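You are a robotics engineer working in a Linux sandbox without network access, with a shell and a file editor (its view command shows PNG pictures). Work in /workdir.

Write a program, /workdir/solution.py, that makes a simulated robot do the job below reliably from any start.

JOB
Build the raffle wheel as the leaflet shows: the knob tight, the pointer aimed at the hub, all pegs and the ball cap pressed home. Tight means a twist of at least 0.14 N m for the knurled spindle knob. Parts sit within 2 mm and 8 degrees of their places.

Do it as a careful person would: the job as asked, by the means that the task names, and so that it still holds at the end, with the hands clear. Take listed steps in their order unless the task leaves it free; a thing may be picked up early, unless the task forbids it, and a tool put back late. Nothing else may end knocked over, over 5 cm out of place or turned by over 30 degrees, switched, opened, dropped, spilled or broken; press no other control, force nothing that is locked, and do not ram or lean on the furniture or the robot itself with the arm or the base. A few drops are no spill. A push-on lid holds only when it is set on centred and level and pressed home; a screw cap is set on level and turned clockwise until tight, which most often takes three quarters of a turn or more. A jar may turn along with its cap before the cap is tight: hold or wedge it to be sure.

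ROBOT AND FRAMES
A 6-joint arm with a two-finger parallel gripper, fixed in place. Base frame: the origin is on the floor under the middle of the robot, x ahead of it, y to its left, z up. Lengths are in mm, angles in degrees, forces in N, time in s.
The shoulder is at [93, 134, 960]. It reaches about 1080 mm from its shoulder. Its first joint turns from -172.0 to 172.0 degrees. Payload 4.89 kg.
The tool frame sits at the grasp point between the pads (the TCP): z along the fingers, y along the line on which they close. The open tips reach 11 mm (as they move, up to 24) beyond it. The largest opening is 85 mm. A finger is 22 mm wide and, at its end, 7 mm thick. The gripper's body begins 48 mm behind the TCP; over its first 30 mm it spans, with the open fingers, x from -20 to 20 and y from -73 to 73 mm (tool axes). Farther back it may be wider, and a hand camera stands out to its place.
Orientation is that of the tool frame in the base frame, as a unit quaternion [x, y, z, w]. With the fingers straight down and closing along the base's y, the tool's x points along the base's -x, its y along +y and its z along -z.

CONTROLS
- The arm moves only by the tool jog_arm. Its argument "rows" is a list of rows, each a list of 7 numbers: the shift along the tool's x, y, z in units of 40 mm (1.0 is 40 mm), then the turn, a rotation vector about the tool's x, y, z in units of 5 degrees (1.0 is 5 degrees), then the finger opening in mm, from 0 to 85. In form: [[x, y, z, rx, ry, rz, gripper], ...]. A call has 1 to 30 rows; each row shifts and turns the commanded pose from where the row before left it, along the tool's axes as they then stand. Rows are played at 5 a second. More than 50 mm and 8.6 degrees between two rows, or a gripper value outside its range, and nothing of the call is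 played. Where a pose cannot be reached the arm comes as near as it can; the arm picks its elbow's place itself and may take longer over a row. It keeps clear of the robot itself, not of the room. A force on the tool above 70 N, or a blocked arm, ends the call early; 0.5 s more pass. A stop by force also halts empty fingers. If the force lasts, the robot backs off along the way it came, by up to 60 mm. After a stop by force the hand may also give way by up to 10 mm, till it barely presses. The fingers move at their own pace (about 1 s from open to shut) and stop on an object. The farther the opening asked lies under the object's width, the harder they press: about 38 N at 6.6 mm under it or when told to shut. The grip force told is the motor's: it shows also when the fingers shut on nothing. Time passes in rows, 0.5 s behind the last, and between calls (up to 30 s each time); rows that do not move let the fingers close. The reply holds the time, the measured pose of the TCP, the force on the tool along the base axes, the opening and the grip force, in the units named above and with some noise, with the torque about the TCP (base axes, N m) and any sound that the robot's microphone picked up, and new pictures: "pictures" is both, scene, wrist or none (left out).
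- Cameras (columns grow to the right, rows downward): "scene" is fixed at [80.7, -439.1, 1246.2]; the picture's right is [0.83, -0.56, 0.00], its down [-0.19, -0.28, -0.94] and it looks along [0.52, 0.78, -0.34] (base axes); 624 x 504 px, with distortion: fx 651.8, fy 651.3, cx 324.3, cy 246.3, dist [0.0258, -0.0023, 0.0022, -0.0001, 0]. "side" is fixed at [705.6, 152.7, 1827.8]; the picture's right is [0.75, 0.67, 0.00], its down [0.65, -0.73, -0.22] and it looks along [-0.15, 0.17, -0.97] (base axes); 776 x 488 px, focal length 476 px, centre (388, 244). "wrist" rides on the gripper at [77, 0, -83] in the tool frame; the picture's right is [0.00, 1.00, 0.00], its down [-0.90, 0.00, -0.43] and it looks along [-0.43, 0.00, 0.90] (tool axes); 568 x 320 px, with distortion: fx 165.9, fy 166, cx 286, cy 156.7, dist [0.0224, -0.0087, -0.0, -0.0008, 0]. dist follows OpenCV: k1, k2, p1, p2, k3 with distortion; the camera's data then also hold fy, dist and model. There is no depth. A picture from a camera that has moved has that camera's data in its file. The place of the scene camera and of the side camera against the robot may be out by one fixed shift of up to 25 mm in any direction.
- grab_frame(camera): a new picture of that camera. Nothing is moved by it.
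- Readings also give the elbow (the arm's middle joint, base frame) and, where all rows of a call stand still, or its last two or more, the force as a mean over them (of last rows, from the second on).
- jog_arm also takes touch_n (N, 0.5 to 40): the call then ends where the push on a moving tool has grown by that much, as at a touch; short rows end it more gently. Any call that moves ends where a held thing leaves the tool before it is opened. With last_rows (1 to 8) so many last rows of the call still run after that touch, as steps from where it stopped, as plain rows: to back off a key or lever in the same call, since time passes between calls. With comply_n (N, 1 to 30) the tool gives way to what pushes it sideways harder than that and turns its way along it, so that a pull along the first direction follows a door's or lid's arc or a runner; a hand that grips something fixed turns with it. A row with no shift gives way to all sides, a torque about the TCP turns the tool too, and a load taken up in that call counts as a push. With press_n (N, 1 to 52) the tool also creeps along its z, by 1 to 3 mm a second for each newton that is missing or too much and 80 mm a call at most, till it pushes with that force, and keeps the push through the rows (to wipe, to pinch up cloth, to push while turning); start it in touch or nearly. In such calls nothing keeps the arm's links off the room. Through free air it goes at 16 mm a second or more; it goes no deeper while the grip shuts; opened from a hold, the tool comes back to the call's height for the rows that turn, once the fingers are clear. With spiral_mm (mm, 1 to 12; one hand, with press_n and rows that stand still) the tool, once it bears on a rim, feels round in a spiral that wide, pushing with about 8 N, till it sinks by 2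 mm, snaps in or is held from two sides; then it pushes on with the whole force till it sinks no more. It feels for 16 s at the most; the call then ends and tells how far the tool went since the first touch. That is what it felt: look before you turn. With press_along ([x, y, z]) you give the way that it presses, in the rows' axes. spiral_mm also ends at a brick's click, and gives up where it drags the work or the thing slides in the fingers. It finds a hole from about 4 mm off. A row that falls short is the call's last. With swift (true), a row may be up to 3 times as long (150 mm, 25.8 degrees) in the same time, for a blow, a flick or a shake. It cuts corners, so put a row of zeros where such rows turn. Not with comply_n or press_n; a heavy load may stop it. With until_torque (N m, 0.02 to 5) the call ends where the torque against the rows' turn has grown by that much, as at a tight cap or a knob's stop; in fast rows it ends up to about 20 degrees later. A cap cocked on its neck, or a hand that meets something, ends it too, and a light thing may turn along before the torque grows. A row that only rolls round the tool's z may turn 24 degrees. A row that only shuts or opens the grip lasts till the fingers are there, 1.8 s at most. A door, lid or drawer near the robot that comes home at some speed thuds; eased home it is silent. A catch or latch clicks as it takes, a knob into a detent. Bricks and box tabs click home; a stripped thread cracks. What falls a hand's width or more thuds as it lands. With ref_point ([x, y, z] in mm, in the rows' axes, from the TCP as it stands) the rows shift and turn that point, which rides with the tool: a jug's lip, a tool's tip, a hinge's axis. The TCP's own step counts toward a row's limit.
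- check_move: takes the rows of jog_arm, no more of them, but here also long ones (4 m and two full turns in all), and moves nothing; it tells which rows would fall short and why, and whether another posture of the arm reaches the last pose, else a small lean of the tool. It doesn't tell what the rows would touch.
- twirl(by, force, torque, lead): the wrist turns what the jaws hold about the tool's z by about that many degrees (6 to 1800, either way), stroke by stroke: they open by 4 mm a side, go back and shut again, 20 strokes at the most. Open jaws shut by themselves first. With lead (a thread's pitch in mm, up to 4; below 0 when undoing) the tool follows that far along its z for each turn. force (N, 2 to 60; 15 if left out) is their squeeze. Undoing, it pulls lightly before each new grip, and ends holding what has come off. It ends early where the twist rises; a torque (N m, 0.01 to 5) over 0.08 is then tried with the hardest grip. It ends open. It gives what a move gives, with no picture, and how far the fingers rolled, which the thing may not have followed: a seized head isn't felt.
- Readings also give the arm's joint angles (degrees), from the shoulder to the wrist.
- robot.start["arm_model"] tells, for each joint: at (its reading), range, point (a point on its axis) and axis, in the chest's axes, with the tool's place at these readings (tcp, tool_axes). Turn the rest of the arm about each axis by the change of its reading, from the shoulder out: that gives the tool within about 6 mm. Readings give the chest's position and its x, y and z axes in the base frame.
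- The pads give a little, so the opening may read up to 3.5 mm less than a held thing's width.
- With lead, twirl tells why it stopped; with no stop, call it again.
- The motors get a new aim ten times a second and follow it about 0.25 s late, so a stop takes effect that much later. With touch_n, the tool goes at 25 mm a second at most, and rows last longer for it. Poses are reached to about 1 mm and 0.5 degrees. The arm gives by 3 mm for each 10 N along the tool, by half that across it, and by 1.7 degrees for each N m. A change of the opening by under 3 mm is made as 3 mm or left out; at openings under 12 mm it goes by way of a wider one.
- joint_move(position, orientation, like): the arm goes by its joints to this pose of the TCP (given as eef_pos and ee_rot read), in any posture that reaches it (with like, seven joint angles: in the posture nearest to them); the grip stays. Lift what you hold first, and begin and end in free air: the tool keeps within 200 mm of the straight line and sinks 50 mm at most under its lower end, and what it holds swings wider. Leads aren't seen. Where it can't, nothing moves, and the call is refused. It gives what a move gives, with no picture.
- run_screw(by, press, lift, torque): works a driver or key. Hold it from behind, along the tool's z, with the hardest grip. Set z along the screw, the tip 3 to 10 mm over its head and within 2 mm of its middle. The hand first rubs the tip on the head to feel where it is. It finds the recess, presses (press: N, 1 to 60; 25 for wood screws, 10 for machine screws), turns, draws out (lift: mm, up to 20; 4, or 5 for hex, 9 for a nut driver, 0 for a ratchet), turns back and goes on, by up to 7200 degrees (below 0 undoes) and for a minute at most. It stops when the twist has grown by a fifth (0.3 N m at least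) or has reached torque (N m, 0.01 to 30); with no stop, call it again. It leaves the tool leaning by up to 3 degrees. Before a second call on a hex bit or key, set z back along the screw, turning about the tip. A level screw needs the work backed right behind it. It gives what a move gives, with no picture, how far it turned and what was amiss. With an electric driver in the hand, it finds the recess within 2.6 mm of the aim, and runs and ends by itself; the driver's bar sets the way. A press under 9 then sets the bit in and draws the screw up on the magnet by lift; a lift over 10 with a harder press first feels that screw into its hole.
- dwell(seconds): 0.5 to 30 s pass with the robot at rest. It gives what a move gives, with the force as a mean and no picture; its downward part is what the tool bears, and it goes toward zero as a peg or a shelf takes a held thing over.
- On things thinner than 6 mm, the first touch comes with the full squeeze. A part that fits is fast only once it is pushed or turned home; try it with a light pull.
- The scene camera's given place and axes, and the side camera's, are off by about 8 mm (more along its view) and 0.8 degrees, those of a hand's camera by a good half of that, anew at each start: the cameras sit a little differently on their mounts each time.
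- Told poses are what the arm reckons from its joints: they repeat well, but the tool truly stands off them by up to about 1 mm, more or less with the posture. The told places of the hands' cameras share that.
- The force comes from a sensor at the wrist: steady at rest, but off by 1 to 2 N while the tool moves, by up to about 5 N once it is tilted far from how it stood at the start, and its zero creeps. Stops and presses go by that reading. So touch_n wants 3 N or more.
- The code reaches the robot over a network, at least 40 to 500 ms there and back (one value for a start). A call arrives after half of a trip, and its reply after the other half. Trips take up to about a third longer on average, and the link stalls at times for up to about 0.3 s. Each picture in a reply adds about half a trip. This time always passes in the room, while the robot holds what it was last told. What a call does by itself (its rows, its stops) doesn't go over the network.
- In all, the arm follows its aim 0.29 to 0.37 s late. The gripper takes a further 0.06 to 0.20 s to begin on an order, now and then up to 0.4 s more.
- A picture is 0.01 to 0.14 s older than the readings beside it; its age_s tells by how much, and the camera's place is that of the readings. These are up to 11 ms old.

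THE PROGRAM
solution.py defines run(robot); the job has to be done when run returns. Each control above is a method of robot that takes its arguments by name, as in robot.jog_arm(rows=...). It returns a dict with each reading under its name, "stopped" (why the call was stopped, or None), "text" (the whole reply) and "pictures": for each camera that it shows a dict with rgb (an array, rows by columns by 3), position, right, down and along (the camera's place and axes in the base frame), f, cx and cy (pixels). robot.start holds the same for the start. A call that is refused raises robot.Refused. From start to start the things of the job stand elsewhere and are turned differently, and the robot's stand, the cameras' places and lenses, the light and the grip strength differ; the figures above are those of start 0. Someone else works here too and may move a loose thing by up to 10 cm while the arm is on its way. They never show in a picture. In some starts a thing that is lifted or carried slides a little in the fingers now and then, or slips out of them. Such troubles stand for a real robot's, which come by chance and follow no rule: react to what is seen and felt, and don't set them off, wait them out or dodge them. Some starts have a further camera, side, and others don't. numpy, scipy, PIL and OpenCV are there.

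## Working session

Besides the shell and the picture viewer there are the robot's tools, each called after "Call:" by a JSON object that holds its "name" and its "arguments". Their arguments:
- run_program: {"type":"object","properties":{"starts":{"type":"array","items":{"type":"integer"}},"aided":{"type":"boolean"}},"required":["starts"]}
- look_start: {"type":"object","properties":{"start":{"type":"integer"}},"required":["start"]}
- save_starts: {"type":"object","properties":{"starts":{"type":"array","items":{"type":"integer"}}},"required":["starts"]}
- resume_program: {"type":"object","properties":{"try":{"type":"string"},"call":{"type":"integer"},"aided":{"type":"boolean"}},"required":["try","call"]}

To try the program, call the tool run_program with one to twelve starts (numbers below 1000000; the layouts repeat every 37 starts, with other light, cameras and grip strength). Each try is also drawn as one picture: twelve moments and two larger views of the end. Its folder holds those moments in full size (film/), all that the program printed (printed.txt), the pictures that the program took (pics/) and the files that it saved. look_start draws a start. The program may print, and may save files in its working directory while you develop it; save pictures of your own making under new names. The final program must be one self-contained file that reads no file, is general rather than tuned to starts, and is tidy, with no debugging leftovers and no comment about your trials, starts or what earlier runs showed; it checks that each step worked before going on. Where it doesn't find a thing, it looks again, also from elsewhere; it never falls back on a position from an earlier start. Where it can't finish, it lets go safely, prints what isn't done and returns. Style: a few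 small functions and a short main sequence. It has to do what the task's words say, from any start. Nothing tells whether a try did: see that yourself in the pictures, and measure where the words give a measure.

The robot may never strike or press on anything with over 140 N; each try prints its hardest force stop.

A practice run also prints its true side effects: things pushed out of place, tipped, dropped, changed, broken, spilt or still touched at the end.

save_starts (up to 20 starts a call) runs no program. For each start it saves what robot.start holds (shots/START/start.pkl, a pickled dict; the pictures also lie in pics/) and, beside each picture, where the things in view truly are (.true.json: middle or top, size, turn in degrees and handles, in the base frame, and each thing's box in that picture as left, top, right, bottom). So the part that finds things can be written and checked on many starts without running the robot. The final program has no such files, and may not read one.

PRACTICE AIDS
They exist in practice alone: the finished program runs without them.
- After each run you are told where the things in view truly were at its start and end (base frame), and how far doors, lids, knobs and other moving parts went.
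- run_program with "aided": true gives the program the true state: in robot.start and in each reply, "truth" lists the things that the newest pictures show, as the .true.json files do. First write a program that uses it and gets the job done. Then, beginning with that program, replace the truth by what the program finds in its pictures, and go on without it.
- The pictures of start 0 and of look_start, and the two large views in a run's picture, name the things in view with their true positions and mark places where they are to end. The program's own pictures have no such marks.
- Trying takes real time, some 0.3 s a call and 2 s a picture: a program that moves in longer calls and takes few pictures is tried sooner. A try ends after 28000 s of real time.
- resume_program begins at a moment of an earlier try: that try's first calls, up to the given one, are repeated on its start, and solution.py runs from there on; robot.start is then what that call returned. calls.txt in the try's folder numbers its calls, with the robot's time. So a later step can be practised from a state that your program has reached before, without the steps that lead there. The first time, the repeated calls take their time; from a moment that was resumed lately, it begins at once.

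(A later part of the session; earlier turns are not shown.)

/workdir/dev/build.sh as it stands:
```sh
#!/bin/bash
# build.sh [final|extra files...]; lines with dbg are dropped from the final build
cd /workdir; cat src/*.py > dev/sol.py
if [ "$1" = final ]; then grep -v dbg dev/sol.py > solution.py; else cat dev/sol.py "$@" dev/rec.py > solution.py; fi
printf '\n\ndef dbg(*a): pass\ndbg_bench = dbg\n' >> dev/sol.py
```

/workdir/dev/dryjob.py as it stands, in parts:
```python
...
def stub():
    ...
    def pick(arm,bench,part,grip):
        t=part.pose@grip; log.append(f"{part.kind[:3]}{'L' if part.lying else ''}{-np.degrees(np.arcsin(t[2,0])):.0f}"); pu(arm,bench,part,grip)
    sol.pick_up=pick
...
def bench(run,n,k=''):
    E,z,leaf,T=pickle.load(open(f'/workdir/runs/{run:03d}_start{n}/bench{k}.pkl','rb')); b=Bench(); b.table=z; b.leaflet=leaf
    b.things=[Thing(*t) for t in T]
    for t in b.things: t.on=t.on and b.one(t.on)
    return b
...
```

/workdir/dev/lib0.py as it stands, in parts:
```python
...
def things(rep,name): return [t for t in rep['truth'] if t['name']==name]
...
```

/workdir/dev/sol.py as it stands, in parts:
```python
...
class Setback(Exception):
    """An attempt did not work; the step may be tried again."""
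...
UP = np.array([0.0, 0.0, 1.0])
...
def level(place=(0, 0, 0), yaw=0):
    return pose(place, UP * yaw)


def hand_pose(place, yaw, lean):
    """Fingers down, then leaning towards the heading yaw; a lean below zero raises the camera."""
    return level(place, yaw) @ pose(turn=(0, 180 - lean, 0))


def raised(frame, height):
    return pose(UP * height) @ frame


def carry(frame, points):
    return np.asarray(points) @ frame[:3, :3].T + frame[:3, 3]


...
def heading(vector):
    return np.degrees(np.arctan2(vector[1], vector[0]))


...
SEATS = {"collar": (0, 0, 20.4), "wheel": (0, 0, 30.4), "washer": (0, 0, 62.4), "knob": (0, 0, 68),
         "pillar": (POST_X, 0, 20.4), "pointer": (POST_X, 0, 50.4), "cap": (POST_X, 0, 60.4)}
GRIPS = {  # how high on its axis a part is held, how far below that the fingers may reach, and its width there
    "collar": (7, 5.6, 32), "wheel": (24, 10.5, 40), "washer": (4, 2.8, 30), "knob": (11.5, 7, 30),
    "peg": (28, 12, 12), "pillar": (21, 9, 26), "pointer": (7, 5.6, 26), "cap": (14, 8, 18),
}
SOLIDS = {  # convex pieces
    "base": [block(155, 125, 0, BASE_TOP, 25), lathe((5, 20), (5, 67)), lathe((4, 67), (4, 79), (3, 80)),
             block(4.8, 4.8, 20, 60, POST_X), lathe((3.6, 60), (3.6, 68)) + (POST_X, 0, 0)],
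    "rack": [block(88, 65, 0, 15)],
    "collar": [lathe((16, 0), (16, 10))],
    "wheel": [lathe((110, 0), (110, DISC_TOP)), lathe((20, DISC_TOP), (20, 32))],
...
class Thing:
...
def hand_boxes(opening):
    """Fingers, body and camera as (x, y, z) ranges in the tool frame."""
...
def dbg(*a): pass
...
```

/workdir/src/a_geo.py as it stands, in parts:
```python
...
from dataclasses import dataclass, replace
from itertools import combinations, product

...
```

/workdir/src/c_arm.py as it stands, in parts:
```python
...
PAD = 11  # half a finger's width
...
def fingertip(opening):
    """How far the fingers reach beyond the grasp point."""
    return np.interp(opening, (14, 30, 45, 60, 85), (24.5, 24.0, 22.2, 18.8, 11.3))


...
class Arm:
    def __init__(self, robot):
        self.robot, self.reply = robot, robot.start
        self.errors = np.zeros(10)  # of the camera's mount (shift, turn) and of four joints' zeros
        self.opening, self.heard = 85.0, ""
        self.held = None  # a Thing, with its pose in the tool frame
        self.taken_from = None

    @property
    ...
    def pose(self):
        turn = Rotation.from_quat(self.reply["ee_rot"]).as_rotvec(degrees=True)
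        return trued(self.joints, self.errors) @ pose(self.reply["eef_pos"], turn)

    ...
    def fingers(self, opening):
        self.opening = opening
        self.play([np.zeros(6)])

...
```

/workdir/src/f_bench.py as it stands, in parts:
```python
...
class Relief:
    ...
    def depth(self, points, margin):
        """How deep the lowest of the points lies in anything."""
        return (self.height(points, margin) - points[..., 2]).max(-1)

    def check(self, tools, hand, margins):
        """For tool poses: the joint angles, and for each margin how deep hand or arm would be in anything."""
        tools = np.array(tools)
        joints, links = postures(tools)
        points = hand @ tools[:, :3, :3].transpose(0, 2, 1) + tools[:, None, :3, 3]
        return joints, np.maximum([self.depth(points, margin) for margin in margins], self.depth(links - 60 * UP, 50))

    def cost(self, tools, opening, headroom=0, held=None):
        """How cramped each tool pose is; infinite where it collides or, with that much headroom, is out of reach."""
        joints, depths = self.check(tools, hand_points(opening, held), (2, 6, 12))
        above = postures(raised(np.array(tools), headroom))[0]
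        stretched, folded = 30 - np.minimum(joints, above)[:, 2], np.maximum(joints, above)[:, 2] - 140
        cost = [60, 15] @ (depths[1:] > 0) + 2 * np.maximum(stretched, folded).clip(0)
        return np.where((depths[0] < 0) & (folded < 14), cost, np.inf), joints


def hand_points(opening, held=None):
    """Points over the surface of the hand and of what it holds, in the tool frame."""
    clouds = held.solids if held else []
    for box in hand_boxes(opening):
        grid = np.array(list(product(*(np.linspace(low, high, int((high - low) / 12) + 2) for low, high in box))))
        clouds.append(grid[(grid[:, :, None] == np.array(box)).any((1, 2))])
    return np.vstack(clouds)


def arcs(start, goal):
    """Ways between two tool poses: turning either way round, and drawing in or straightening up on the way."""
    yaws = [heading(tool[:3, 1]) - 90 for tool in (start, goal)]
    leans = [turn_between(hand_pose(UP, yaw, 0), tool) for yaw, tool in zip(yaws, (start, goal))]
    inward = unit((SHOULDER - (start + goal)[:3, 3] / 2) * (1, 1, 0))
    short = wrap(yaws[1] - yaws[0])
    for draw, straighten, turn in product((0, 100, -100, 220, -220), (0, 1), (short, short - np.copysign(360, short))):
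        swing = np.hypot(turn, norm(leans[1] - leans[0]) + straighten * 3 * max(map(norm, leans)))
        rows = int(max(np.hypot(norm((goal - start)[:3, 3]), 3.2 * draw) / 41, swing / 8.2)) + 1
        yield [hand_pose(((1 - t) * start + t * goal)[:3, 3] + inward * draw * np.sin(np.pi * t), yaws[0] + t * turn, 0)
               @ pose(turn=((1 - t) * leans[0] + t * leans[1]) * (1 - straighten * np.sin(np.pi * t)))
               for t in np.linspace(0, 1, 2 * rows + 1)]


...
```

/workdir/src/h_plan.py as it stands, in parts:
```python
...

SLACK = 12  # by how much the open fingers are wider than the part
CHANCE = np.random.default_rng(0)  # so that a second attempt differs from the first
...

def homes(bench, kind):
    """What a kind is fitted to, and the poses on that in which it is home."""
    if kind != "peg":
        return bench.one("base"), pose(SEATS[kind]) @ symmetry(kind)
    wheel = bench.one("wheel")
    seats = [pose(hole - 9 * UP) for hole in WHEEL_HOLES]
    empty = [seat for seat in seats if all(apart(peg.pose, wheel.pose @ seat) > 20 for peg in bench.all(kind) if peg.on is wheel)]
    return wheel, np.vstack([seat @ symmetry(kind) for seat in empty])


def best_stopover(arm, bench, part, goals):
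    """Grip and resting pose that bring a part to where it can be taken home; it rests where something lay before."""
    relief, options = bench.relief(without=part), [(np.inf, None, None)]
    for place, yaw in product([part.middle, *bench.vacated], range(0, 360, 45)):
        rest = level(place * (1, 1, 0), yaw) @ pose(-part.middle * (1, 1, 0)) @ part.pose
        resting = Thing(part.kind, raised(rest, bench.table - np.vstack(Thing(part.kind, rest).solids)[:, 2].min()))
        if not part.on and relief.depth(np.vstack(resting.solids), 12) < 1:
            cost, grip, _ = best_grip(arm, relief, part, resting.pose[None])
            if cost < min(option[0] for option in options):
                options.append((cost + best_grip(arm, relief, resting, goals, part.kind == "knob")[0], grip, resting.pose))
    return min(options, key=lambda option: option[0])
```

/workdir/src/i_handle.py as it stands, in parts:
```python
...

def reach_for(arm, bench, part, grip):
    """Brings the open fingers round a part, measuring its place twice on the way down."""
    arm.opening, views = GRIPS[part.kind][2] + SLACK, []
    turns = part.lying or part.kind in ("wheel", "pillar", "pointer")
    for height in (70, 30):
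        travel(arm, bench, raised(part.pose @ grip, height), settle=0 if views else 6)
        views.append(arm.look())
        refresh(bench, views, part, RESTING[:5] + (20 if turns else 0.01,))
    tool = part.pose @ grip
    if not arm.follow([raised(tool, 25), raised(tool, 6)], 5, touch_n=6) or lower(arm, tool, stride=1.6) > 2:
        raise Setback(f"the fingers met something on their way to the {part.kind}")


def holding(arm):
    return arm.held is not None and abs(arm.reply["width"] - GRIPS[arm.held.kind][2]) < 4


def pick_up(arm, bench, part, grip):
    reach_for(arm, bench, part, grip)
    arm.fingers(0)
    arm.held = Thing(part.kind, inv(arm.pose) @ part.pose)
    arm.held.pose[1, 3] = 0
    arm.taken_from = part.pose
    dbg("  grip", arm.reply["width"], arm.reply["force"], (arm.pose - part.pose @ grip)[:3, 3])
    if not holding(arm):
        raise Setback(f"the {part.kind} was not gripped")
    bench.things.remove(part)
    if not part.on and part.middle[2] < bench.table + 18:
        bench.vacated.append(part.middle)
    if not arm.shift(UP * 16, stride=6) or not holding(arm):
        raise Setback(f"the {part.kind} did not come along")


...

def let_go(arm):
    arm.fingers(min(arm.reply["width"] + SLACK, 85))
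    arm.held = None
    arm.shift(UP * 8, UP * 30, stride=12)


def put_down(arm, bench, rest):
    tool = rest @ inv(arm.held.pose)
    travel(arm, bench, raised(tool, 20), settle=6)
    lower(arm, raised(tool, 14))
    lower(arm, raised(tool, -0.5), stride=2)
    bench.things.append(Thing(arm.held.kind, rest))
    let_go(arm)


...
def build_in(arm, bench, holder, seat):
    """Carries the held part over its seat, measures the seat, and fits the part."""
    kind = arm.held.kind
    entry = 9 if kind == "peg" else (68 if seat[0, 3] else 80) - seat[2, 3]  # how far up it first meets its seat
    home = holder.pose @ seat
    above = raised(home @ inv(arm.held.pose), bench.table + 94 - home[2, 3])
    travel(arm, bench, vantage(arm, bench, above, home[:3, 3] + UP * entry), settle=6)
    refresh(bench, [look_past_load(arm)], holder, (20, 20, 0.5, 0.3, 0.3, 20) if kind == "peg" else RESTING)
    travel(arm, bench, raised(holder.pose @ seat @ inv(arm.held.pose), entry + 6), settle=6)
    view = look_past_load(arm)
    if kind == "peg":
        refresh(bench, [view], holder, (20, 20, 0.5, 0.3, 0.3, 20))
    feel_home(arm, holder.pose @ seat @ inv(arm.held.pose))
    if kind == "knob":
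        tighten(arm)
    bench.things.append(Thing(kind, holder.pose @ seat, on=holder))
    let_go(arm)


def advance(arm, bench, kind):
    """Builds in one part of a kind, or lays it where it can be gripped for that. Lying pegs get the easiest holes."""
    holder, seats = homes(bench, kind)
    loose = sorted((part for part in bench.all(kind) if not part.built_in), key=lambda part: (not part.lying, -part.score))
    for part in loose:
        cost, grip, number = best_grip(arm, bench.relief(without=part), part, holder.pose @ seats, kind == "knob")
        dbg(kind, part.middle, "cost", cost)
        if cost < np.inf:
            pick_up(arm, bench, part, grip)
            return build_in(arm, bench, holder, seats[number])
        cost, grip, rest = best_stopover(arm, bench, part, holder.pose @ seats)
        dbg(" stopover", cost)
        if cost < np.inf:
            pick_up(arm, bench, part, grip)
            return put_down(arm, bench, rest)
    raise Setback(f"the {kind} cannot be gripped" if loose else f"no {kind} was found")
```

```bash
cd /workdir && cat dev/dry.py && python - <<'EOF'
import re
p='src/h_plan.py'; s=open(p).read()
a=s.index('SLACK = 12'); b=s.index('def homes')
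s=s[:a]+'''SLACKS = (12, 8, 5)  # by how much the open fingers are wider than the part, as far as there is room
CHANCE = np.random.default_rng(0)  # so that a second attempt differs from the first


@dataclass
class Plan:
    cost: float = np.inf
    grip: np.ndarray = None  # the tool's pose in the part's frame
    width: float = 0.0
    goal: np.ndarray = None  # where the part is taken


def cheapest(plans):
    return min(plans, key=lambda plan: plan.cost, default=Plan())


def symmetry(kind):
    """The turns about its axis that leave a part as good as it was."""
    return [level(yaw=yaw) for yaw in range(0, 360, {"pointer": 360, "pillar": 90, "wheel": 30}.get(kind, 15))]


def holds(part):
    """Ways to hold a part: a penalty, the point on its axis, the room below that, the width, and the hand's yaws."""
    along, room, width = GRIPS[part.kind]
    if not part.lying:
        yaws = heading(part.pose[:, 0]) + np.arange(0, 360, {"pointer": 180, "pillar": 90}.get(part.kind, 15))
        return [(0, along, room, width, yaws)]
    yaws, room = heading(part.pose[:, 2]) + np.array([0, 180]), min(room, width / 2 - 1.2)
    length = SOLIDS[part.kind][-1][:, 2].max()
    across = [(100 * (1 - share), share * along, room, width, yaws) for share in (1, 0.75, 0.45)]
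    return across + [(80, length / 2, room, length, yaws + 90)]


def grasps(part, lean, along, room, width, yaws):
    """Tool poses that hold a part in the lowest corner of the pads."""
    sin, cos = abs(np.sin(np.radians(lean))), np.cos(np.radians(lean))
    inset = min(PAD, room / (2 * sin + 1e-9))
    in_pad = np.array([np.sign(lean) * (PAD - inset), 0, fingertip(width) - (room - inset * sin) / cos])
    return np.array([hand_pose(carry(part.pose, UP * along), yaw, lean) @ pose(-in_pad) for yaw in yaws])


def awkwardness(relief, width, tools):
    """Besides being cramped, a tool pose is awkward when the camera gets a flat view of the fingertips."""
    cost, joints = relief.cost(tools, width + min(SLACKS), 70)
    cost += 60 * np.abs(tools[:, 2, 0] - 0.25) + CHANCE.uniform(0, 6, len(tools))
    return np.where(tools[:, 2, 2] < -0.45, cost, np.inf), np.nan_to_num(joints)


def best_grip(arm, relief, part, goals, upright=False):
    """The easiest way to take a part to any of the goals."""
    best = Plan()
    for (penalty, along, room, width, yaws), lean in product(holds(part), [0] if upright else range(-45, 46, 15)):
        tools = grasps(part, lean, along, room, width, yaws)
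        costs, joints = awkwardness(relief, width, tools)
        costs += penalty + 0.1 * np.abs(joints - arm.joints).max(1)
        for pick in np.argsort(costs)[:2]:
            if costs[pick] < best.cost:
                grip = inv(part.pose) @ tools[pick]
                totals, ends = awkwardness(relief, width, goals @ grip)
                totals += costs[pick] + 0.1 * np.abs(ends - joints[pick]).max(1)
                best = cheapest([best, Plan(totals.min(), grip, width, goals[totals.argmin()])])
    return best


def widest_opening(relief, tool, width):
    return width + max(SLACKS, key=lambda slack: (slack == min(SLACKS) or relief.depth(carry(tool, hand_points(width + slack)), 2) < 0, slack))


'''+s[b:]
a=s.index('def best_stopover')
s=s[:a]+'''def best_stopover(arm, bench, part, goals):
    """The easiest way to lay a part where it can be taken to a goal; it rests where something lay before."""
    relief, best = bench.relief(without=part), Plan()
    for place, yaw in product([part.middle, *bench.vacated], range(0, 360, 45)):
        rest = level(place * (1, 1, 0), yaw) @ pose(-part.middle * (1, 1, 0)) @ part.pose
        resting = Thing(part.kind, raised(rest, bench.table - np.vstack(Thing(part.kind, rest).solids)[:, 2].min()))
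        if not part.on and relief.depth(np.vstack(resting.solids), 12) < 1:
            plan = best_grip(arm, relief, part, resting.pose[None])
            if plan.cost < best.cost:
                plan.cost += best_grip(arm, relief, resting, goals, part.kind == "knob").cost
                best = cheapest([best, plan])
    return best


'''
open(p,'w').write(s)

p='src/i_handle.py'; s=open(p).read()
s=s.replace('''def reach_for(arm, bench, part, grip):''','''def reach_for(arm, bench, part, plan):''')
s=s.replace('''    arm.opening, views = GRIPS[part.kind][2] + SLACK, []
''','''    arm.opening, views = widest_opening(bench.relief(without=part), part.pose @ plan.grip, plan.width), []
''')
s=s.replace('raised(part.pose @ grip, height)','raised(part.pose @ plan.grip, height)').replace('    tool = part.pose @ grip\n','    tool = part.pose @ plan.grip\n')
s=s.replace('abs(arm.reply["width"] - GRIPS[arm.held.kind][2]) < 4','abs(arm.reply["width"] - arm.held_width) < 4')
s=s.replace('''def pick_up(arm, bench, part, grip):
    reach_for(arm, bench, part, grip)''','''def pick_up(arm, bench, part, plan):
    reach_for(arm, bench, part, plan)''')
s=s.replace('    arm.taken_from = part.pose\n','    arm.taken_from, arm.held_width = part.pose, plan.width\n').replace('(arm.pose - part.pose @ grip)','(arm.pose - part.pose @ plan.grip)')
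s=s.replace('''def let_go(arm):
    arm.fingers(min(arm.reply["width"] + SLACK, 85))
    arm.held = None
''','''def let_go(arm, bench, placed=None):
    """Opens and rises; placed is the part as it now rests."""
    arm.fingers(max(widest_opening(bench.relief(), arm.pose, arm.held_width), arm.opening))
    arm.held = None
    bench.things += [placed] if placed else []
''')
s=s.replace('''    bench.things.append(Thing(arm.held.kind, rest))
    let_go(arm)''','''    let_go(arm, bench, Thing(arm.held.kind, rest))''')
s=s.replace('''    bench.things.append(Thing(kind, holder.pose @ seat, on=holder))
    let_go(arm)''','''    let_go(arm, bench, Thing(kind, holder.pose @ seat, on=holder))''')
a=s.index('    for part in loose:'); b=s.index('    raise Setback(f"the {kind} cannot be gripped"')
s=s[:a]+'''    for part in loose:
        plan = best_grip(arm, bench.relief(without=part), part, holder.pose @ seats, kind == "knob")
        dbg(kind, part.middle, part.lying, "cost", plan.cost)
        if plan.cost < np.inf:
            pick_up(arm, bench, part, plan)
            return build_in(arm, bench, holder, inv(holder.pose) @ plan.goal)
        plan = best_stopover(arm, bench, part, holder.pose @ seats)
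        dbg(" stopover", plan.cost)
        if plan.cost < np.inf:
            pick_up(arm, bench, part, plan)
            return put_down(arm, bench, plan.goal)
'''+s[b:]
s=s.replace('(68 if seat[0, 3] else 80)','(68 if SEATS[kind][0] else 80)')
open(p,'w').write(s)
p='src/c_arm.py'; s=open(p).read()
s=s.replace('        self.taken_from = None\n','        self.held_width, self.taken_from = 0.0, None\n'); open(p,'w').write(s)
p='src/j_main.py'; s=open(p).read()
s=s.replace('    let_go(arm)\n','    let_go(arm, bench)\n'); open(p,'w').write(s)
p='src/f_bench.py'; s=open(p).read()
s=s.replace('links - 60 * UP','links - 72 * UP')
s=s.replace('hand_points(opening, held), (2, 6, 12))','hand_points(opening, held), (0, 2, 6, 12))').replace('[60, 15] @','[100, 60, 15] @')
open(p,'w').write(s)
p='dev/dryjob.py'; s=open(p).read()
s=s.replace("t=part.pose@grip;","t=part.pose@grip.grip;")
open(p,'w').write(s)
EOF
dev/build.sh && time python dev/dryjob.py
```

```text
"kinematic stand-in for the robot: follows the rows exactly"
from dv import *
class Dry:
    Refused=RuntimeError
    def __init__(s,n): s.start=start(n); s.T=Arm(s).pose; s.t=0; s.w=85
    def rep(s): 
        q=postures(np.array([s.T]))[0][0]; assert not np.isnan(q).any()
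        return {'eef_pos':s.T[:3,3],'ee_rot':Rotation.from_matrix(s.T[:3,:3]).as_quat(),'joint angles':np.insert(q,2,0),'stopped':None,'text':'','width':s.w,'force':[0,0,0],'time_s':s.t}
    def jog_arm(s,rows,**k):
        for r in rows:
            assert norm(r[:3])*40<=50 and norm(r[3:6])*5<=8.6; s.T=s.T@pose(np.array(r[:3])*40,np.array(r[3:6])*5); s.w=r[6]
        s.t+=len(rows)*.2+.8; return s.rep()
    def grab_frame(s,camera): s.t+=.4; return s.start
37 t=520 cpu=51 (17)col-15 (15)whe-15 (51)was-30 (43)kno0 (inf)S(382)pegL-30 (100)pegL-45 (139)pegL-45 (172)pegL30 (inf)S(141)pegL-15 (98)pegL-30 (96)pegL30 (14)peg-15 (12)peg-15 (8)peg-15 (12)peg-15 (16)peg-15 (17)peg-15 (21)peg-15 (27)pil-15 (38)poi-15 (30)cap-15
40 t=485 cpu=34 (12)col-15 (19)whe-15 (11)was-15 (44)kno0 (289)pegL-45 (inf)S(207)pegL-15 (188)pegL-30 (100)pegL30 (8)peg-15 (7)peg-15 (8)peg-15 (9)peg-15 (11)peg-15 (13)peg-15 (9)peg-15 (10)peg-15 (12)peg-15 (27)pil-15 (44)poi-15 (26)cap-15
53 t=483 cpu=51 (10)col-15 (12)whe-15 (12)was-15 (39)kno0 (101)pegL-30 (208)pegL-30 (102)pegL30 (inf)S(151)pegL-15 (116)pegL30 (100)pegL30 (7)peg-15 (7)peg-15 (10)peg-15 (12)peg-15 (9)peg-15 (13)peg-15 (12)peg-15 (30)pil-15 (25)poi-15 (22)cap-15
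58 t=459 cpu=11 (12)col-15 (91)whe-30 (10)was-15 (45)kno0 (117)pegL30 (95)pegL-30 (12)peg-15 (7)peg-15 (9)peg-15 (8)peg-15 (8)peg-15 (10)peg-15 (9)peg-15 (12)peg-15 (15)peg-15 (13)peg-15 (28)pil-15 (27)poi-15 (27)cap-15
61 t=528 cpu=85 (11)col-15 (12)whe-15 (14)was-15 (38)kno0 (inf)S(112)pegL-15 (inf)S(286)pegL30 (inf)S(124)pegL-15 (105)pegL30 (101)pegL-45 (98)pegL30 (13)peg-15 (13)peg-15 (14)peg-15 (11)peg-15 (15)peg-15 (19)peg-15 (12)peg-15 (18)peg-15 (16)peg-15 (33)pil-15 (44)poi-15 (29)cap-15
69 t=361 cpu=65 (11)col-15 (15)whe-15 (13)was-15 (41)kno0 (inf)S(198)pegL-15 (inf)S(inf)(99)pegL30 (inf)S(inf)(inf)S(inf)(100)pegL30 (inf)S(inf)(inf)S(inf)(11)peg-15 (inf)S(inf)(inf)S(inf)(8)peg-15 (inf)S(inf)(inf)S(inf)(8)peg-15 (inf)S(inf)(inf)S(inf)(8)peg-15 (inf)S(inf)(inf)S(inf)(8)peg-15 (inf)S(inf)(inf)S(inf)(9)peg-15 (inf)S(inf)(inf)S(inf)(13)peg-15 (inf)S(inf)(inf)S(inf)(12)peg-15 (inf)S(inf)(inf)S(inf)SETBACK the peg cannot be gripped
real	4m58.988s
user	4m47.198s
sys	0m11.070s
```

```bash
cd /workdir && python - <<'EOF'
p='src/f_bench.py'; s=open(p).read()
a=s.index('def hand_points'); b=s.index('def arcs')
s=s[:a]+'''@cache
def box_surface(box):
    grid = np.array(list(product(*(np.linspace(low, high, int((high - low) / 12) + 2) for low, high in box))))
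    return grid[(grid[:, :, None] == np.array(box)).any((1, 2))]


def hand_points(opening, held=None):
    """Points over the surface of the hand and of what it holds, in the tool frame."""
    return np.vstack([box_surface(box) for box in hand_boxes(opening)] + (held.solids if held else []))


'''+s[b:]
open(p,'w').write(s)
p='src/a_geo.py'; s=open(p).read()
s=s.replace('from itertools','from functools import cache\nfrom itertools'); open(p,'w').write(s)
EOF
dev/build.sh && python -c "import solution"
```

```text
(no output)
```

Call:
{"name": "run_program", "arguments": {"starts": [100,101,102,103,104,105], "aided": true}}

```text
start 100: the program ran to its end; ended at 1742 s after 765 calls; force stops 0; side effects: none; picture: runs/013_start100/film.png
truly, at the start (base frame, mm): raffle wheel base middle [382.0, 457.0, 790.0], turned -175.0 degrees; brass thrust collar middle [586.0, 377.0, 755.0], turned 135.0 degrees; number wheel middle [29.0, 507.0, 766.0], turned -122.0 degrees; blue fibre washer middle [822.0, 451.0, 752.0], turned 16.0 degrees; green pillar middle [741.0, 482.0, 765.0], turned 179.0 degrees; brass pointer middle [698.0, 419.0, 755.0], turned -20.0 degrees; knurled spindle knob middle [695.0, 343.0, 760.0], turned -144.0 degrees; wheel peg middle [588.0, 522.0, 756.0], turned -134.0 degrees; wheel peg middle [667.0, 559.0, 772.0], turned 0.0 degrees; wheel peg middle [713.0, 559.0, 772.0], turned 0.0 degrees; wheel peg middle [678.0, 470.0, 756.0], turned 22.0 degrees; wheel peg middle [452.0, 635.0, 756.0], turned -71.0 degrees; wheel peg middle [667.0, 605.0, 772.0], turned 0.0 degrees; wheel peg middle [713.0, 605.0, 772.0], turned 0.0 degrees; wheel peg middle [827.0, 635.0, 756.0], turned 155.0 degrees; wheel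 peg middle [621.0, 651.0, 772.0], turned 0.0 degrees
truly, at the end (base frame, mm): raffle wheel base middle [387.0, 443.0, 790.0], turned -176.0 degrees; brass thrust collar middle [413.0, 444.0, 776.0], turned -171.0 degrees; number wheel middle [412.0, 444.0, 797.0], turned -141.0 degrees; blue fibre washer middle [413.0, 444.0, 815.0], turned 1.0 degrees; green pillar middle [741.0, 482.0, 765.0], turned 179.0 degrees; brass pointer middle [698.0, 419.0, 755.0], turned -20.0 degrees; knurled spindle knob middle [412.0, 445.0, 829.0], turned -67.0 degrees; wheel peg middle [502.0, 484.0, 801.0], turned 160.0 degrees; wheel peg middle [667.0, 559.0, 772.0], turned 0.0 degrees; wheel peg middle [713.0, 559.0, 772.0], turned 0.0 degrees; wheel peg middle [402.0, 347.0, 801.0], turned -68.0 degrees; wheel peg middle [430.0, 643.0, 756.0], turned 61.0 degrees; wheel peg middle [667.0, 605.0, 772.0], turned 0.0 degrees; wheel peg middle [713.0, 605.0, 772.0], turned 0.0 degrees; wheel peg middle [423.0, 542.0, 801.0], turned 161.0 degrees; wheel peg middle [621.0, 651.0, 772.0], turned 0.0 degrees
Setback: the washer did not go home
Setback: the peg did not go home
Setback: the peg did not go home
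Setback: the peg did not go home
Setback: the peg did not go home
Setback: the peg did not go home
Not done: peg, peg, peg, peg, peg, peg, peg, peg, peg, peg, pillar, pointer, cap
cpu 243

start 101: the program ran to its end; ended at 20 s after 13 calls; force stops 0; side effects: none; picture: runs/013_start101/film.png
truly, at the start (base frame, mm): raffle wheel base middle [384.0, 458.0, 790.0], turned -48.0 degrees; brass thrust collar middle [528.0, 142.0, 755.0], turned -100.0 degrees; number wheel middle [108.0, 757.0, 766.0], turned -31.0 degrees; blue fibre washer middle [738.0, 170.0, 752.0], turned -64.0 degrees; green pillar middle [596.0, 102.0, 765.0], turned 16.0 degrees; brass pointer middle [603.0, 200.0, 755.0], turned -46.0 degrees; knurled spindle knob middle [487.0, 240.0, 760.0], turned 115.0 degrees; wheel peg middle [541.0, 268.0, 756.0], turned -140.0 degrees; wheel peg middle [619.0, 313.0, 772.0], turned -45.0 degrees; wheel peg middle [652.0, 280.0, 772.0], turned -45.0 degrees; wheel peg middle [673.0, 149.0, 756.0], turned -151.0 degrees; wheel peg middle [619.0, 378.0, 772.0], turned -45.0 degrees; wheel peg middle [652.0, 345.0, 772.0], turned -45.0 degrees; wheel peg middle [684.0, 313.0, 772.0], turned -45.0 degrees; wheel peg middle [789.0, 142.0, 756.0], turned 68.0 degrees; wheel peg middle [652.0, 410.0, 772.0], turned -45.0 degrees
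truly, at the end (base frame, mm): raffle wheel base middle [384.0, 458.0, 790.0], turned -48.0 degrees; brass thrust collar middle [528.0, 142.0, 755.0], turned -100.0 degrees; number wheel middle [108.0, 757.0, 766.0], turned -31.0 degrees; blue fibre washer middle [738.0, 170.0, 752.0], turned -64.0 degrees; green pillar middle [596.0, 102.0, 765.0], turned 16.0 degrees; brass pointer middle [603.0, 200.0, 755.0], turned -46.0 degrees; knurled spindle knob middle [487.0, 240.0, 760.0], turned 115.0 degrees; wheel peg middle [541.0, 268.0, 756.0], turned -140.0 degrees; wheel peg middle [619.0, 313.0, 772.0], turned -45.0 degrees; wheel peg middle [652.0, 280.0, 772.0], turned -45.0 degrees; wheel peg middle [673.0, 149.0, 756.0], turned -151.0 degrees; wheel peg middle [619.0, 378.0, 772.0], turned -45.0 degrees; wheel peg middle [652.0, 345.0, 772.0], turned -45.0 degrees; wheel peg middle [684.0, 313.0, 772.0], turned -45.0 degrees; wheel peg middle [789.0, 142.0, 756.0], turned 68.0 degrees; wheel peg middle [652.0, 410.0, 772.0], turned -45.0 degrees
Setback: there is no free way for the arm
Setback: there is no free way for the arm
Setback: there is no free way for the arm
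Setback: there is no free way for the arm
Setback: there is no free way for the arm
Setback: there is no free way for the arm
Not done: collar, wheel, washer, knob, peg, peg, peg, peg, peg, peg, peg, peg, peg, peg, peg, peg, pillar, pointer, cap
cpu 1

start 102: the program ran to its end; ended at 618 s after 353 calls; force stops 0; side effects: none; picture: runs/013_start102/film.png
truly, at the start (base frame, mm): raffle wheel base middle [596.0, 197.0, 790.0], turned -47.0 degrees; brass thrust collar middle [992.0, -158.0, 755.0], turned 149.0 degrees; number wheel middle [366.0, 420.0, 766.0], turned -43.0 degrees; blue fibre washer middle [689.0, -67.0, 752.0], turned 159.0 degrees; green pillar middle [607.0, -55.0, 765.0], turned 106.0 degrees; brass pointer middle [756.0, -107.0, 755.0], turned 165.0 degrees; knurled spindle knob middle [728.0, -189.0, 760.0], turned -88.0 degrees; wheel peg middle [685.0, 31.0, 756.0], turned 44.0 degrees; wheel peg middle [756.0, 30.0, 756.0], turned 52.0 degrees; wheel peg middle [796.0, -52.0, 756.0], turned -19.0 degrees; wheel peg middle [858.0, -191.0, 756.0], turned 7.0 degrees; wheel peg middle [768.0, 92.0, 756.0], turned -7.0 degrees; wheel peg middle [864.0, 62.0, 772.0], turned -45.0 degrees; wheel peg middle [897.0, 30.0, 772.0], turned -45.0 degrees; wheel peg middle [929.0, -3.0, 772.0], turned -45.0 degrees; wheel peg middle [833.0, 149.0, 756.0], turned 6.0 degrees
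truly, at the end (base frame, mm): raffle wheel base middle [596.0, 198.0, 790.0], turned -47.0 degrees; brass thrust collar middle [578.0, 216.0, 776.0], turned 136.0 degrees; number wheel middle [579.0, 216.0, 797.0], turned -46.0 degrees; blue fibre washer middle [579.0, 216.0, 815.0], turned -115.0 degrees; green pillar middle [607.0, -55.0, 765.0], turned 106.0 degrees; brass pointer middle [756.0, -107.0, 755.0], turned 165.0 degrees; knurled spindle knob middle [728.0, -189.0, 760.0], turned -88.0 degrees; wheel peg middle [685.0, 31.0, 756.0], turned 44.0 degrees; wheel peg middle [756.0, 30.0, 756.0], turned 52.0 degrees; wheel peg middle [796.0, -52.0, 756.0], turned -19.0 degrees; wheel peg middle [858.0, -191.0, 756.0], turned 7.0 degrees; wheel peg middle [768.0, 92.0, 756.0], turned -7.0 degrees; wheel peg middle [864.0, 62.0, 772.0], turned -45.0 degrees; wheel peg middle [897.0, 30.0, 772.0], turned -45.0 degrees; wheel peg middle [929.0, -3.0, 772.0], turned -45.0 degrees; wheel peg middle [833.0, 149.0, 756.0], turned 6.0 degrees
Setback: the washer was not gripped
Setback: the washer slipped out
Setback: no washer was found
Setback: no washer was found
Setback: no washer was found
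Setback: no washer was found
Not done: washer, knob, peg, peg, peg, peg, peg, peg, peg, peg, peg, peg, peg, peg, pillar, pointer, cap
cpu 152

start 103: the program ran to its end; ended at 655 s after 332 calls; force stops 0; side effects: none; picture: runs/013_start103/film.png
truly, at the start (base frame, mm): raffle wheel base middle [500.0, 431.0, 790.0], turned -2.0 degrees; brass thrust collar middle [886.0, 309.0, 755.0], turned 172.0 degrees; number wheel middle [148.0, 364.0, 766.0], turned -77.0 degrees; blue fibre washer middle [948.0, 513.0, 752.0], turned -140.0 degrees; green pillar middle [694.0, 264.0, 765.0], turned 160.0 degrees; brass pointer middle [810.0, 363.0, 755.0], turned 16.0 degrees; knurled spindle knob middle [745.0, 279.0, 760.0], turned 92.0 degrees; wheel peg middle [733.0, 350.0, 756.0], turned -180.0 degrees; wheel peg middle [767.0, 459.0, 772.0], turned 0.0 degrees; wheel peg middle [750.0, 398.0, 756.0], turned -45.0 degrees; wheel peg middle [886.0, 367.0, 756.0], turned 163.0 degrees; wheel peg middle [721.0, 505.0, 772.0], turned 0.0 degrees; wheel peg middle [767.0, 505.0, 772.0], turned 0.0 degrees; wheel peg middle [813.0, 505.0, 772.0], turned 0.0 degrees; wheel peg middle [931.0, 497.0, 757.0], turned -77.0 degrees; wheel peg middle [684.0, 537.0, 756.0], turned -88.0 degrees
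truly, at the end (base frame, mm): raffle wheel base middle [446.0, 367.0, 790.0], turned 0.0 degrees; brass thrust collar middle [421.0, 367.0, 776.0], turned 153.0 degrees; number wheel middle [421.0, 367.0, 797.0], turned -121.0 degrees; blue fibre washer middle [420.0, 367.0, 815.0], turned -133.0 degrees; green pillar middle [694.0, 264.0, 765.0], turned 160.0 degrees; brass pointer middle [810.0, 363.0, 755.0], turned 16.0 degrees; knurled spindle knob middle [745.0, 279.0, 760.0], turned 92.0 degrees; wheel peg middle [733.0, 350.0, 756.0], turned -180.0 degrees; wheel peg middle [767.0, 459.0, 772.0], turned 0.0 degrees; wheel peg middle [750.0, 398.0, 756.0], turned -45.0 degrees; wheel peg middle [886.0, 367.0, 756.0], turned 163.0 degrees; wheel peg middle [721.0, 505.0, 772.0], turned 0.0 degrees; wheel peg middle [767.0, 505.0, 772.0], turned 0.0 degrees; wheel peg middle [813.0, 505.0, 772.0], turned 0.0 degrees; wheel peg middle [933.0, 474.0, 756.0], turned 99.0 degrees; wheel peg middle [684.0, 537.0, 756.0], turned -88.0 degrees
Setback: the washer slipped out
Setback: no washer was found
Setback: no washer was found
Setback: no washer was found
Setback: no washer was found
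Setback: no washer was found
Not done: washer, knob, peg, peg, peg, peg, peg, peg, peg, peg, peg, peg, peg, peg, pillar, pointer, cap
cpu 152

start 104: the program ran to its end; ended at 851 s after 384 calls; force stops 0; side effects: none; picture: runs/013_start104/film.png
truly, at the start (base frame, mm): raffle wheel base middle [350.0, 540.0, 790.0], turned 0.0 degrees; brass thrust collar middle [829.0, 395.0, 755.0], turned -120.0 degrees; number wheel middle [-22.0, 547.0, 766.0], turned -90.0 degrees; blue fibre washer middle [558.0, 471.0, 752.0], turned -42.0 degrees; green pillar middle [563.0, 377.0, 765.0], turned -143.0 degrees; brass pointer middle [692.0, 481.0, 755.0], turned 98.0 degrees; knurled spindle knob middle [745.0, 489.0, 760.0], turned 2.0 degrees; wheel peg middle [571.0, 559.0, 772.0], turned 0.0 degrees; wheel peg middle [617.0, 559.0, 772.0], turned 0.0 degrees; wheel peg middle [663.0, 559.0, 772.0], turned 0.0 degrees; wheel peg middle [618.0, 436.0, 756.0], turned 75.0 degrees; wheel peg middle [532.0, 591.0, 756.0], turned 14.0 degrees; wheel peg middle [617.0, 605.0, 772.0], turned 0.0 degrees; wheel peg middle [663.0, 605.0, 772.0], turned 0.0 degrees; wheel peg middle [709.0, 605.0, 772.0], turned 0.0 degrees; wheel peg middle [534.0, 623.0, 756.0], turned 124.0 degrees
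truly, at the end (base frame, mm): raffle wheel base middle [352.0, 538.0, 790.0], turned 0.0 degrees; brass thrust collar middle [327.0, 538.0, 776.0], turned -70.0 degrees; number wheel middle [327.0, 537.0, 797.0], turned -120.0 degrees; blue fibre washer middle [327.0, 538.0, 815.0], turned -48.0 degrees; green pillar middle [563.0, 377.0, 765.0], turned -143.0 degrees; brass pointer middle [692.0, 481.0, 755.0], turned 98.0 degrees; knurled spindle knob middle [745.0, 489.0, 760.0], turned 2.0 degrees; wheel peg middle [571.0, 559.0, 772.0], turned 0.0 degrees; wheel peg middle [617.0, 559.0, 772.0], turned 0.0 degrees; wheel peg middle [663.0, 559.0, 772.0], turned 0.0 degrees; wheel peg middle [618.0, 436.0, 756.0], turned 75.0 degrees; wheel peg middle [532.0, 591.0, 756.0], turned 14.0 degrees; wheel peg middle [617.0, 605.0, 772.0], turned 0.0 degrees; wheel peg middle [663.0, 605.0, 772.0], turned 0.0 degrees; wheel peg middle [709.0, 605.0, 772.0], turned 0.0 degrees; wheel peg middle [534.0, 623.0, 756.0], turned 124.0 degrees
Setback: the collar did not go home
Setback: the washer slipped out
Setback: no washer was found
Setback: no washer was found
Setback: no washer was found
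Setback: no washer was found
Not done: washer, knob, peg, peg, peg, peg, peg, peg, peg, peg, peg, peg, peg, peg, pillar, pointer, cap
cpu 153

start 105: the program ran to its end; ended at 69 s after 43 calls; force stops 0; side effects: none; picture: runs/013_start105/film.png
truly, at the start (base frame, mm): raffle wheel base middle [339.0, 337.0, 790.0], turned 178.0 degrees; brass thrust collar middle [576.0, 254.0, 755.0], turned 45.0 degrees; number wheel middle [-73.0, 373.0, 766.0], turned 103.0 degrees; blue fibre washer middle [754.0, 283.0, 752.0], turned -6.0 degrees; green pillar middle [545.0, 331.0, 765.0], turned 72.0 degrees; brass pointer middle [675.0, 391.0, 755.0], turned 166.0 degrees; knurled spindle knob middle [656.0, 283.0, 760.0], turned 5.0 degrees; wheel peg middle [466.0, 521.0, 756.0], turned -99.0 degrees; wheel peg middle [617.0, 459.0, 772.0], turned 0.0 degrees; wheel peg middle [663.0, 459.0, 772.0], turned 0.0 degrees; wheel peg middle [709.0, 459.0, 772.0], turned 0.0 degrees; wheel peg middle [571.0, 505.0, 772.0], turned 0.0 degrees; wheel peg middle [617.0, 505.0, 772.0], turned 0.0 degrees; wheel peg middle [663.0, 505.0, 772.0], turned 0.0 degrees; wheel peg middle [764.0, 411.0, 756.0], turned 20.0 degrees; wheel peg middle [571.0, 551.0, 772.0], turned 0.0 degrees
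truly, at the end (base frame, mm): raffle wheel base middle [339.0, 337.0, 790.0], turned 178.0 degrees; brass thrust collar middle [576.0, 254.0, 755.0], turned 45.0 degrees; number wheel middle [-73.0, 373.0, 766.0], turned 103.0 degrees; blue fibre washer middle [754.0, 283.0, 752.0], turned -6.0 degrees; green pillar middle [545.0, 331.0, 765.0], turned 72.0 degrees; brass pointer middle [675.0, 391.0, 755.0], turned 166.0 degrees; knurled spindle knob middle [656.0, 283.0, 760.0], turned 5.0 degrees; wheel peg middle [466.0, 521.0, 756.0], turned -99.0 degrees; wheel peg middle [617.0, 459.0, 772.0], turned 0.0 degrees; wheel peg middle [663.0, 459.0, 772.0], turned 0.0 degrees; wheel peg middle [709.0, 459.0, 772.0], turned 0.0 degrees; wheel peg middle [571.0, 505.0, 772.0], turned 0.0 degrees; wheel peg middle [617.0, 505.0, 772.0], turned 0.0 degrees; wheel peg middle [663.0, 505.0, 772.0], turned 0.0 degrees; wheel peg middle [764.0, 411.0, 756.0], turned 20.0 degrees; wheel peg middle [571.0, 551.0, 772.0], turned 0.0 degrees
Setback: the arm fell short
Setback: the arm fell short
Setback: the arm fell short
Setback: the arm fell short
Setback: the arm fell short
Setback: the arm fell short
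Not done: collar, wheel, washer, knob, peg, peg, peg, peg, peg, peg, peg, peg, peg, peg, peg, peg, pillar, pointer, cap
cpu 6
```

```bash
cd /workdir && cut -c1-150 runs/013_start100/dbg.txt | head -130
```

```text
[2 5] base [0.53]
[18 22] base [0.57 0.57]
[18 22] wheel [0.85]
[34 51] wheel [0.68]
[34 51] cal [-0.24  4.71 -3.11  0.39  0.06 -0.29 -0.12  0.07  0.06 -0.03] 750.24 [0.98, 0.94, 0.94, 0.99, 0.94, 0.93, 0.99, 0.96]
[51 76] base [0.86]
[51 76] wheel [0.92]
[51 76] rack [0.8  0.28 0.26 0.2  0.13 0.1  0.1  0.09]
[74 121] base [0.71]
[74 121] collar 1 [0.86 0.46 0.45]
[74 121] pointer 1 [0.84 0.42 0.37]
[74 121] pillar 1 [0.94 0.47 0.47]
[74 121] knob 1 [0.94 0.66 0.42]
[74 121] washer 1 [0.79]
[74 121] cap 1 [0.95 0.39]
[74 121] peg 4 [0.74 0.65 0.64 0.59 0.51 0.46]
[74 121] collar [586.69 376.62 755.24] False cost 15.96
[76 141]   refresh collar 0.92 [-0.29 -0.26  0.  ] [0. 0. 0.]
[78 142]   refresh collar 0.88 [ 0.11  0.18 -0.  ] [0. 0. 0.]
[81 148]   grip 32.0 [0.0, 0.5, 1.0] [0.15 0.61 0.82]
[83 150]   in hand 0.71 [-0.08  0.35  0.31] [ 0.01  0.01 -0.  ]
[85 154]   in hand 0.82 [-0.57  0.64 -0.02] [0.01 0.01 0.  ]
[85 154]   refresh base 0.67 [-0.49 -0.69 -0.  ] [ 0.   -0.    0.11]
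[87 156]   in hand 0.84 [-0.02 -0.07  0.34] [ 0.   -0.01  0.  ]
[89 161]    try 0 0 False [ 0.29 -0.08 31.18] [0.9, 0.7, 0.4]
[91 167]    try 0.7 0 True [-0.24 -0.1  -0.39] [0.2, 0.1, 1.4]
[93 170] wheel [ 28.59 506.8  766.24] False cost 12.01
[95 174]   refresh wheel 0.99 [ 0.06 -0.51  0.  ] [-0. -0. -0.]
[97 176]   refresh wheel 0.97 [-0.08  0.11  0.  ] [ 0.   -0.    0.03]
[100 182]   grip 38.4 [0.5, -0.7, 0.3] [-0.01 -0.27  0.02]
[102 183]   in hand 0.96 [-0.18  0.7  -0.15] [-0.03  0.03  0.01]
[104 188]   in hand 0.96 [ 0.41  0.16 -0.01] [-0.04 -0.04  0.08]
[104 188]   refresh base 0.78 [-0.11  2.23 -0.  ] [-0.   -0.   -0.04]
[106 190]   in hand 0.96 [ 0.23 -0.17 -0.27] [ 0.    0.03 -0.01]
[108 195]    try 0 0 False [ 0.62 -0.75 37.3 ] [0.1, 0.4, -2.2]
[110 198]    try 0.7 0 False [-0.13 -0.29 37.9 ] [0.6, -0.1, -1.8]
[112 201]    try 0.7 180 False [ 0.28  0.39 37.69] [2.3, -0.9, -0.9]
[114 204]    try 0.7 60 False [-0.3  -0.24 37.99] [1.0, -0.2, -1.6]
[116 208]    try 0.7 240 False [ 0.44 -0.36 36.2 ] [1.8, 0.2, -2.3]
[118 211]    try 0.7 120 False [-0.14  0.1  37.99] [2.2, -0.2, -0.8]
[120 217]    try 0.7 300 True [ 0.22 -0.67  1.23] [-0.3, 0.3, 3.4]
[122 220] washer [822.46 451.14 752.74] False cost 16.67
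[124 225]   refresh washer 0.96 [ 0.33 -0.3  -0.  ] [-0.  0. -0.]
[126 226]   refresh washer 0.94 [-0.15  0.04 -0.  ] [-0. -0.  0.]
[129 232]   grip 29.9 [0.3, 0.4, 1.1] [-0.31  0.1   0.62]
[131 234]   in hand 0.83 [-0.18 -0.22  0.29] [-0.01 -0.01  0.  ]
[133 238]   in hand 0.81 [-0.37 -0.13  0.14] [-0.01 -0.    0.  ]
[133 238]   refresh base 0.74 [-0.61 -0.07 -0.  ] [-0.   -0.    0.23]
[135 241]   in hand 0.86 [ 0.09 -0.24  0.34] [-0.  0.  0.]
[137 245]    try 0 0 False [ 0.74 -0.35  3.51] [0.8, 0.1, 1.0]
[139 248]    try 0.7 0 False [0.4  0.2  3.41] [0.7, 0.6, 1.0]
[141 252]    try 0.7 180 False [ 0.48 -0.71  4.41] [2.9, -0.4, 1.3]
[143 255]    try 0.7 60 False [-0.05  0.07  3.81] [1.1, 0.3, 1.3]
[145 258]    try 0.7 240 False [0.73 0.13 6.9 ] [2.9, -1.1, -0.7]
[147 261]    try 0.7 120 False [-0.21  0.01  4.21] [2.0, -1.4, 1.0]
[149 264]    try 0.7 300 False [-0.01  0.38  4.21] [3.4, -0.9, 0.8]
[151 267]    try 1.4 0 False [0.05 0.46 3.81] [0.5, 0.5, 1.0]
[153 270]    try 1.4 180 False [ 0.32 -0.77  4.31] [3.0, -0.2, 0.7]
[155 274]    try 1.4 60 False [-0.24  0.39  3.51] [0.1, 0.1, 0.6]
[157 277]    try 1.4 240 False [ 1.12 -0.29  4.31] [3.2, -1.0, 1.1]
[159 280]    try 1.4 120 False [-0.66 -0.23  5.71] [2.2, -1.5, 0.3]
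[161 283]    try 1.4 300 False [0.53 0.72 4.01] [-0.3, 0.6, 1.2]
[161 283] SETBACK the washer did not go home
[182 315] base [0.79]
[182 315] wheel [0.92]
[182 315] rack [0.81]
[204 355] base [0.61]
[204 355] wheel [0.91]
[204 355] collar 0 []
[204 355] pointer 1 [0.77 0.32 0.28]
[204 355] pillar 1 [0.89 0.24 0.23]
[204 355] knob 1 [0.88 0.27 0.26]
[204 355] washer 1 [0.75 0.25 0.16]
[204 355] cap 1 [0.97 0.32]
[204 355] peg 4 [0.68 0.65 0.63 0.61 0.58 0.45]
[204 355] washer [822.21 450.54 752.74] False cost 15.57
[206 379]   refresh washer 0.98 [ 0.11 -0.28 -0.  ] [0. 0. 0.]
[208 381]   refresh washer 0.94 [-0.   -0.11 -0.  ] [0. 0. 0.]
[211 386]   grip 29.2 [0.8, -0.2, 1.3] [ 0.23  0.74 -0.14]
[213 388]   in hand 0.73 [-0.12  0.3   0.32] [ 0. -0.  0.]
[215 393]   in hand 0.79 [-0.11  0.39  0.33] [ 0. -0. -0.]
[215 393]   refresh base 0.74 [-0.7  -0.65 -0.  ] [ 0.   -0.    0.08]
[217 395]   in hand 0.82 [0.12 0.15 0.28] [ 0. -0. -0.]
[219 400]    try 0 0 True [ 0.3   0.03 -0.72] [1.2, 0.0, 1.7]
[221 403] knob [695.67 343.17 760.24] False cost 41.24
[223 406]   refresh knob 0.76 [ 0.11 -0.13 -0.  ] [ 0. -0.  0.]
[225 408]   refresh knob 0.81 [ 0.04 -0.01 -0.  ] [ 0. -0.  0.]
[228 413]   grip 29.6 [0.5, 0.1, 1.0] [-0.21 -0.71  0.71]
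[230 415]   in hand 0.84 [-0.46  0.55  0.01] [-0.   -0.02  0.  ]
[232 419]   in hand 0.84 [-0.64 -0.66 -0.12] [ 0.01  0.01 -0.  ]
[232 419]   refresh base 0.73 [ 0.15 -0.01 -0.  ] [ 0.   -0.    0.06]
[234 421]   in hand 0.87 [ 0.08 -0.02  0.02] [-0.01  0.    0.  ]
[236 425]    try 0 0 True [ 0.84 -0.12  8.11] [0.5, 0.5, 0.8]
[237 477]    twirl None [406.   459.99 854.06]
[238 530]    twirl None [405.   459.99 851.56]
[239 592]    twirl the twist at the wrist rose to the torque asked for [404.8  460.2  849.66]
[241 596] peg [678.57 469.68 756.24] True cost 92.53
[243 599]   refresh peg 0.8 [ 2.55  0.66 -0.  ] [-1.39  0.   -0.  ]
[245 601]   refresh peg 0.77 [ 0.34  0.04 -0.  ] [-0.34  0.    0.  ]
[248 606]   grip 11.6 [1.0, 0.4, 1.7] [-0.12 -0.28 -0.26]
[250 608]   in hand 0.54 [ 0.22 -0.13  0.16] [0.   0.01 0.  ]
[252 614]   in hand 0.41 [-0.69 -0.45 -0.44] [ 0.   -0.01  0.  ]
[252 614]   refresh wheel 0.97 [0.2  0.08 0.65] [ 0.11  0.14 -0.14]
[254 617]   in hand 0.45 [-0.16 -0.14 -0.11] [-0.01 -0.    0.  ]
[254 617]   refresh wheel 0.98 [ 0.25 -0.27  0.47] [-0.01 -0.14  0.05]
[256 622]    press 18 2.24  [0.3, -1.4, 0.7]
[257 625]    press 38 -5.85  [-0.4, -1.6, 3.9]
[257 625]    try 0 0 False [ 0.3  -0.75 -5.85] [-0.4, -1.6, 3.9]
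[259 629]    press 18 -5.25  [-0.3, -1.5, 3.0]
[260 632]    press 38 -5.95  [-0.9, -1.3, 8.4]
[260 632]    try 1.4 0 False [ 0.41 -0.3  -5.95] [-0.9, -1.3, 8.4]
[262 635]    press 18 -5.15  [-0.5, -1.3, 2.5]
[263 638]    press 38 -5.35  [-1.5, -2.5, 5.2]
[263 638]    try 1.4 180 False [-0.2   0.5  -5.35] [-1.5, -2.5, 5.2]
[265 642]    press 18 -5.25  [0.0, -0.9, 2.9]
[266 644]    press 38 -5.65  [-1.0, -2.1, 5.2]
[266 644]    try 1.4 60 False [ 0.9  -0.03 -5.65] [-1.0, -2.1, 5.2]
[268 648]    press 18 -5.45  [-1.1, -1.4, 2.1]
[269 650]    press 38 -5.35  [-1.1, -2.3, 5.1]
[269 650]    try 1.4 240 False [-0.19  0.23 -5.35] [-1.1, -2.3, 5.1]
[271 654]    press 18 -5.45  [0.2, -1.4, 1.9]
[272 657]    press 38 -5.56  [0.0, -1.2, 4.8]
[272 657]    try 1.4 120 False [ 0.29 -0.48 -5.56] [0.0, -1.2, 4.8]
[274 660]    press 18 -5.45  [0.0, -1.5, 3.0]
[275 663]    press 38 -5.85  [-0.1, -1.6, 7.6]
[275 663]    try 1.4 300 False [-0.19  0.28 -5.85] [-0.1, -1.6, 7.6]
[277 667]    press 18 -5.45  [0.4, -1.3, 2.3]
[278 669]    press 38 -5.95  [-1.0, -1.8, 5.2]
[278 669]    try 2.8 0 False [ 0.81  0.15 -5.95] [-1.0, -1.8, 5.2]
[280 673]    press 18 -5.35  [0.3, -1.2, 2.8]
```

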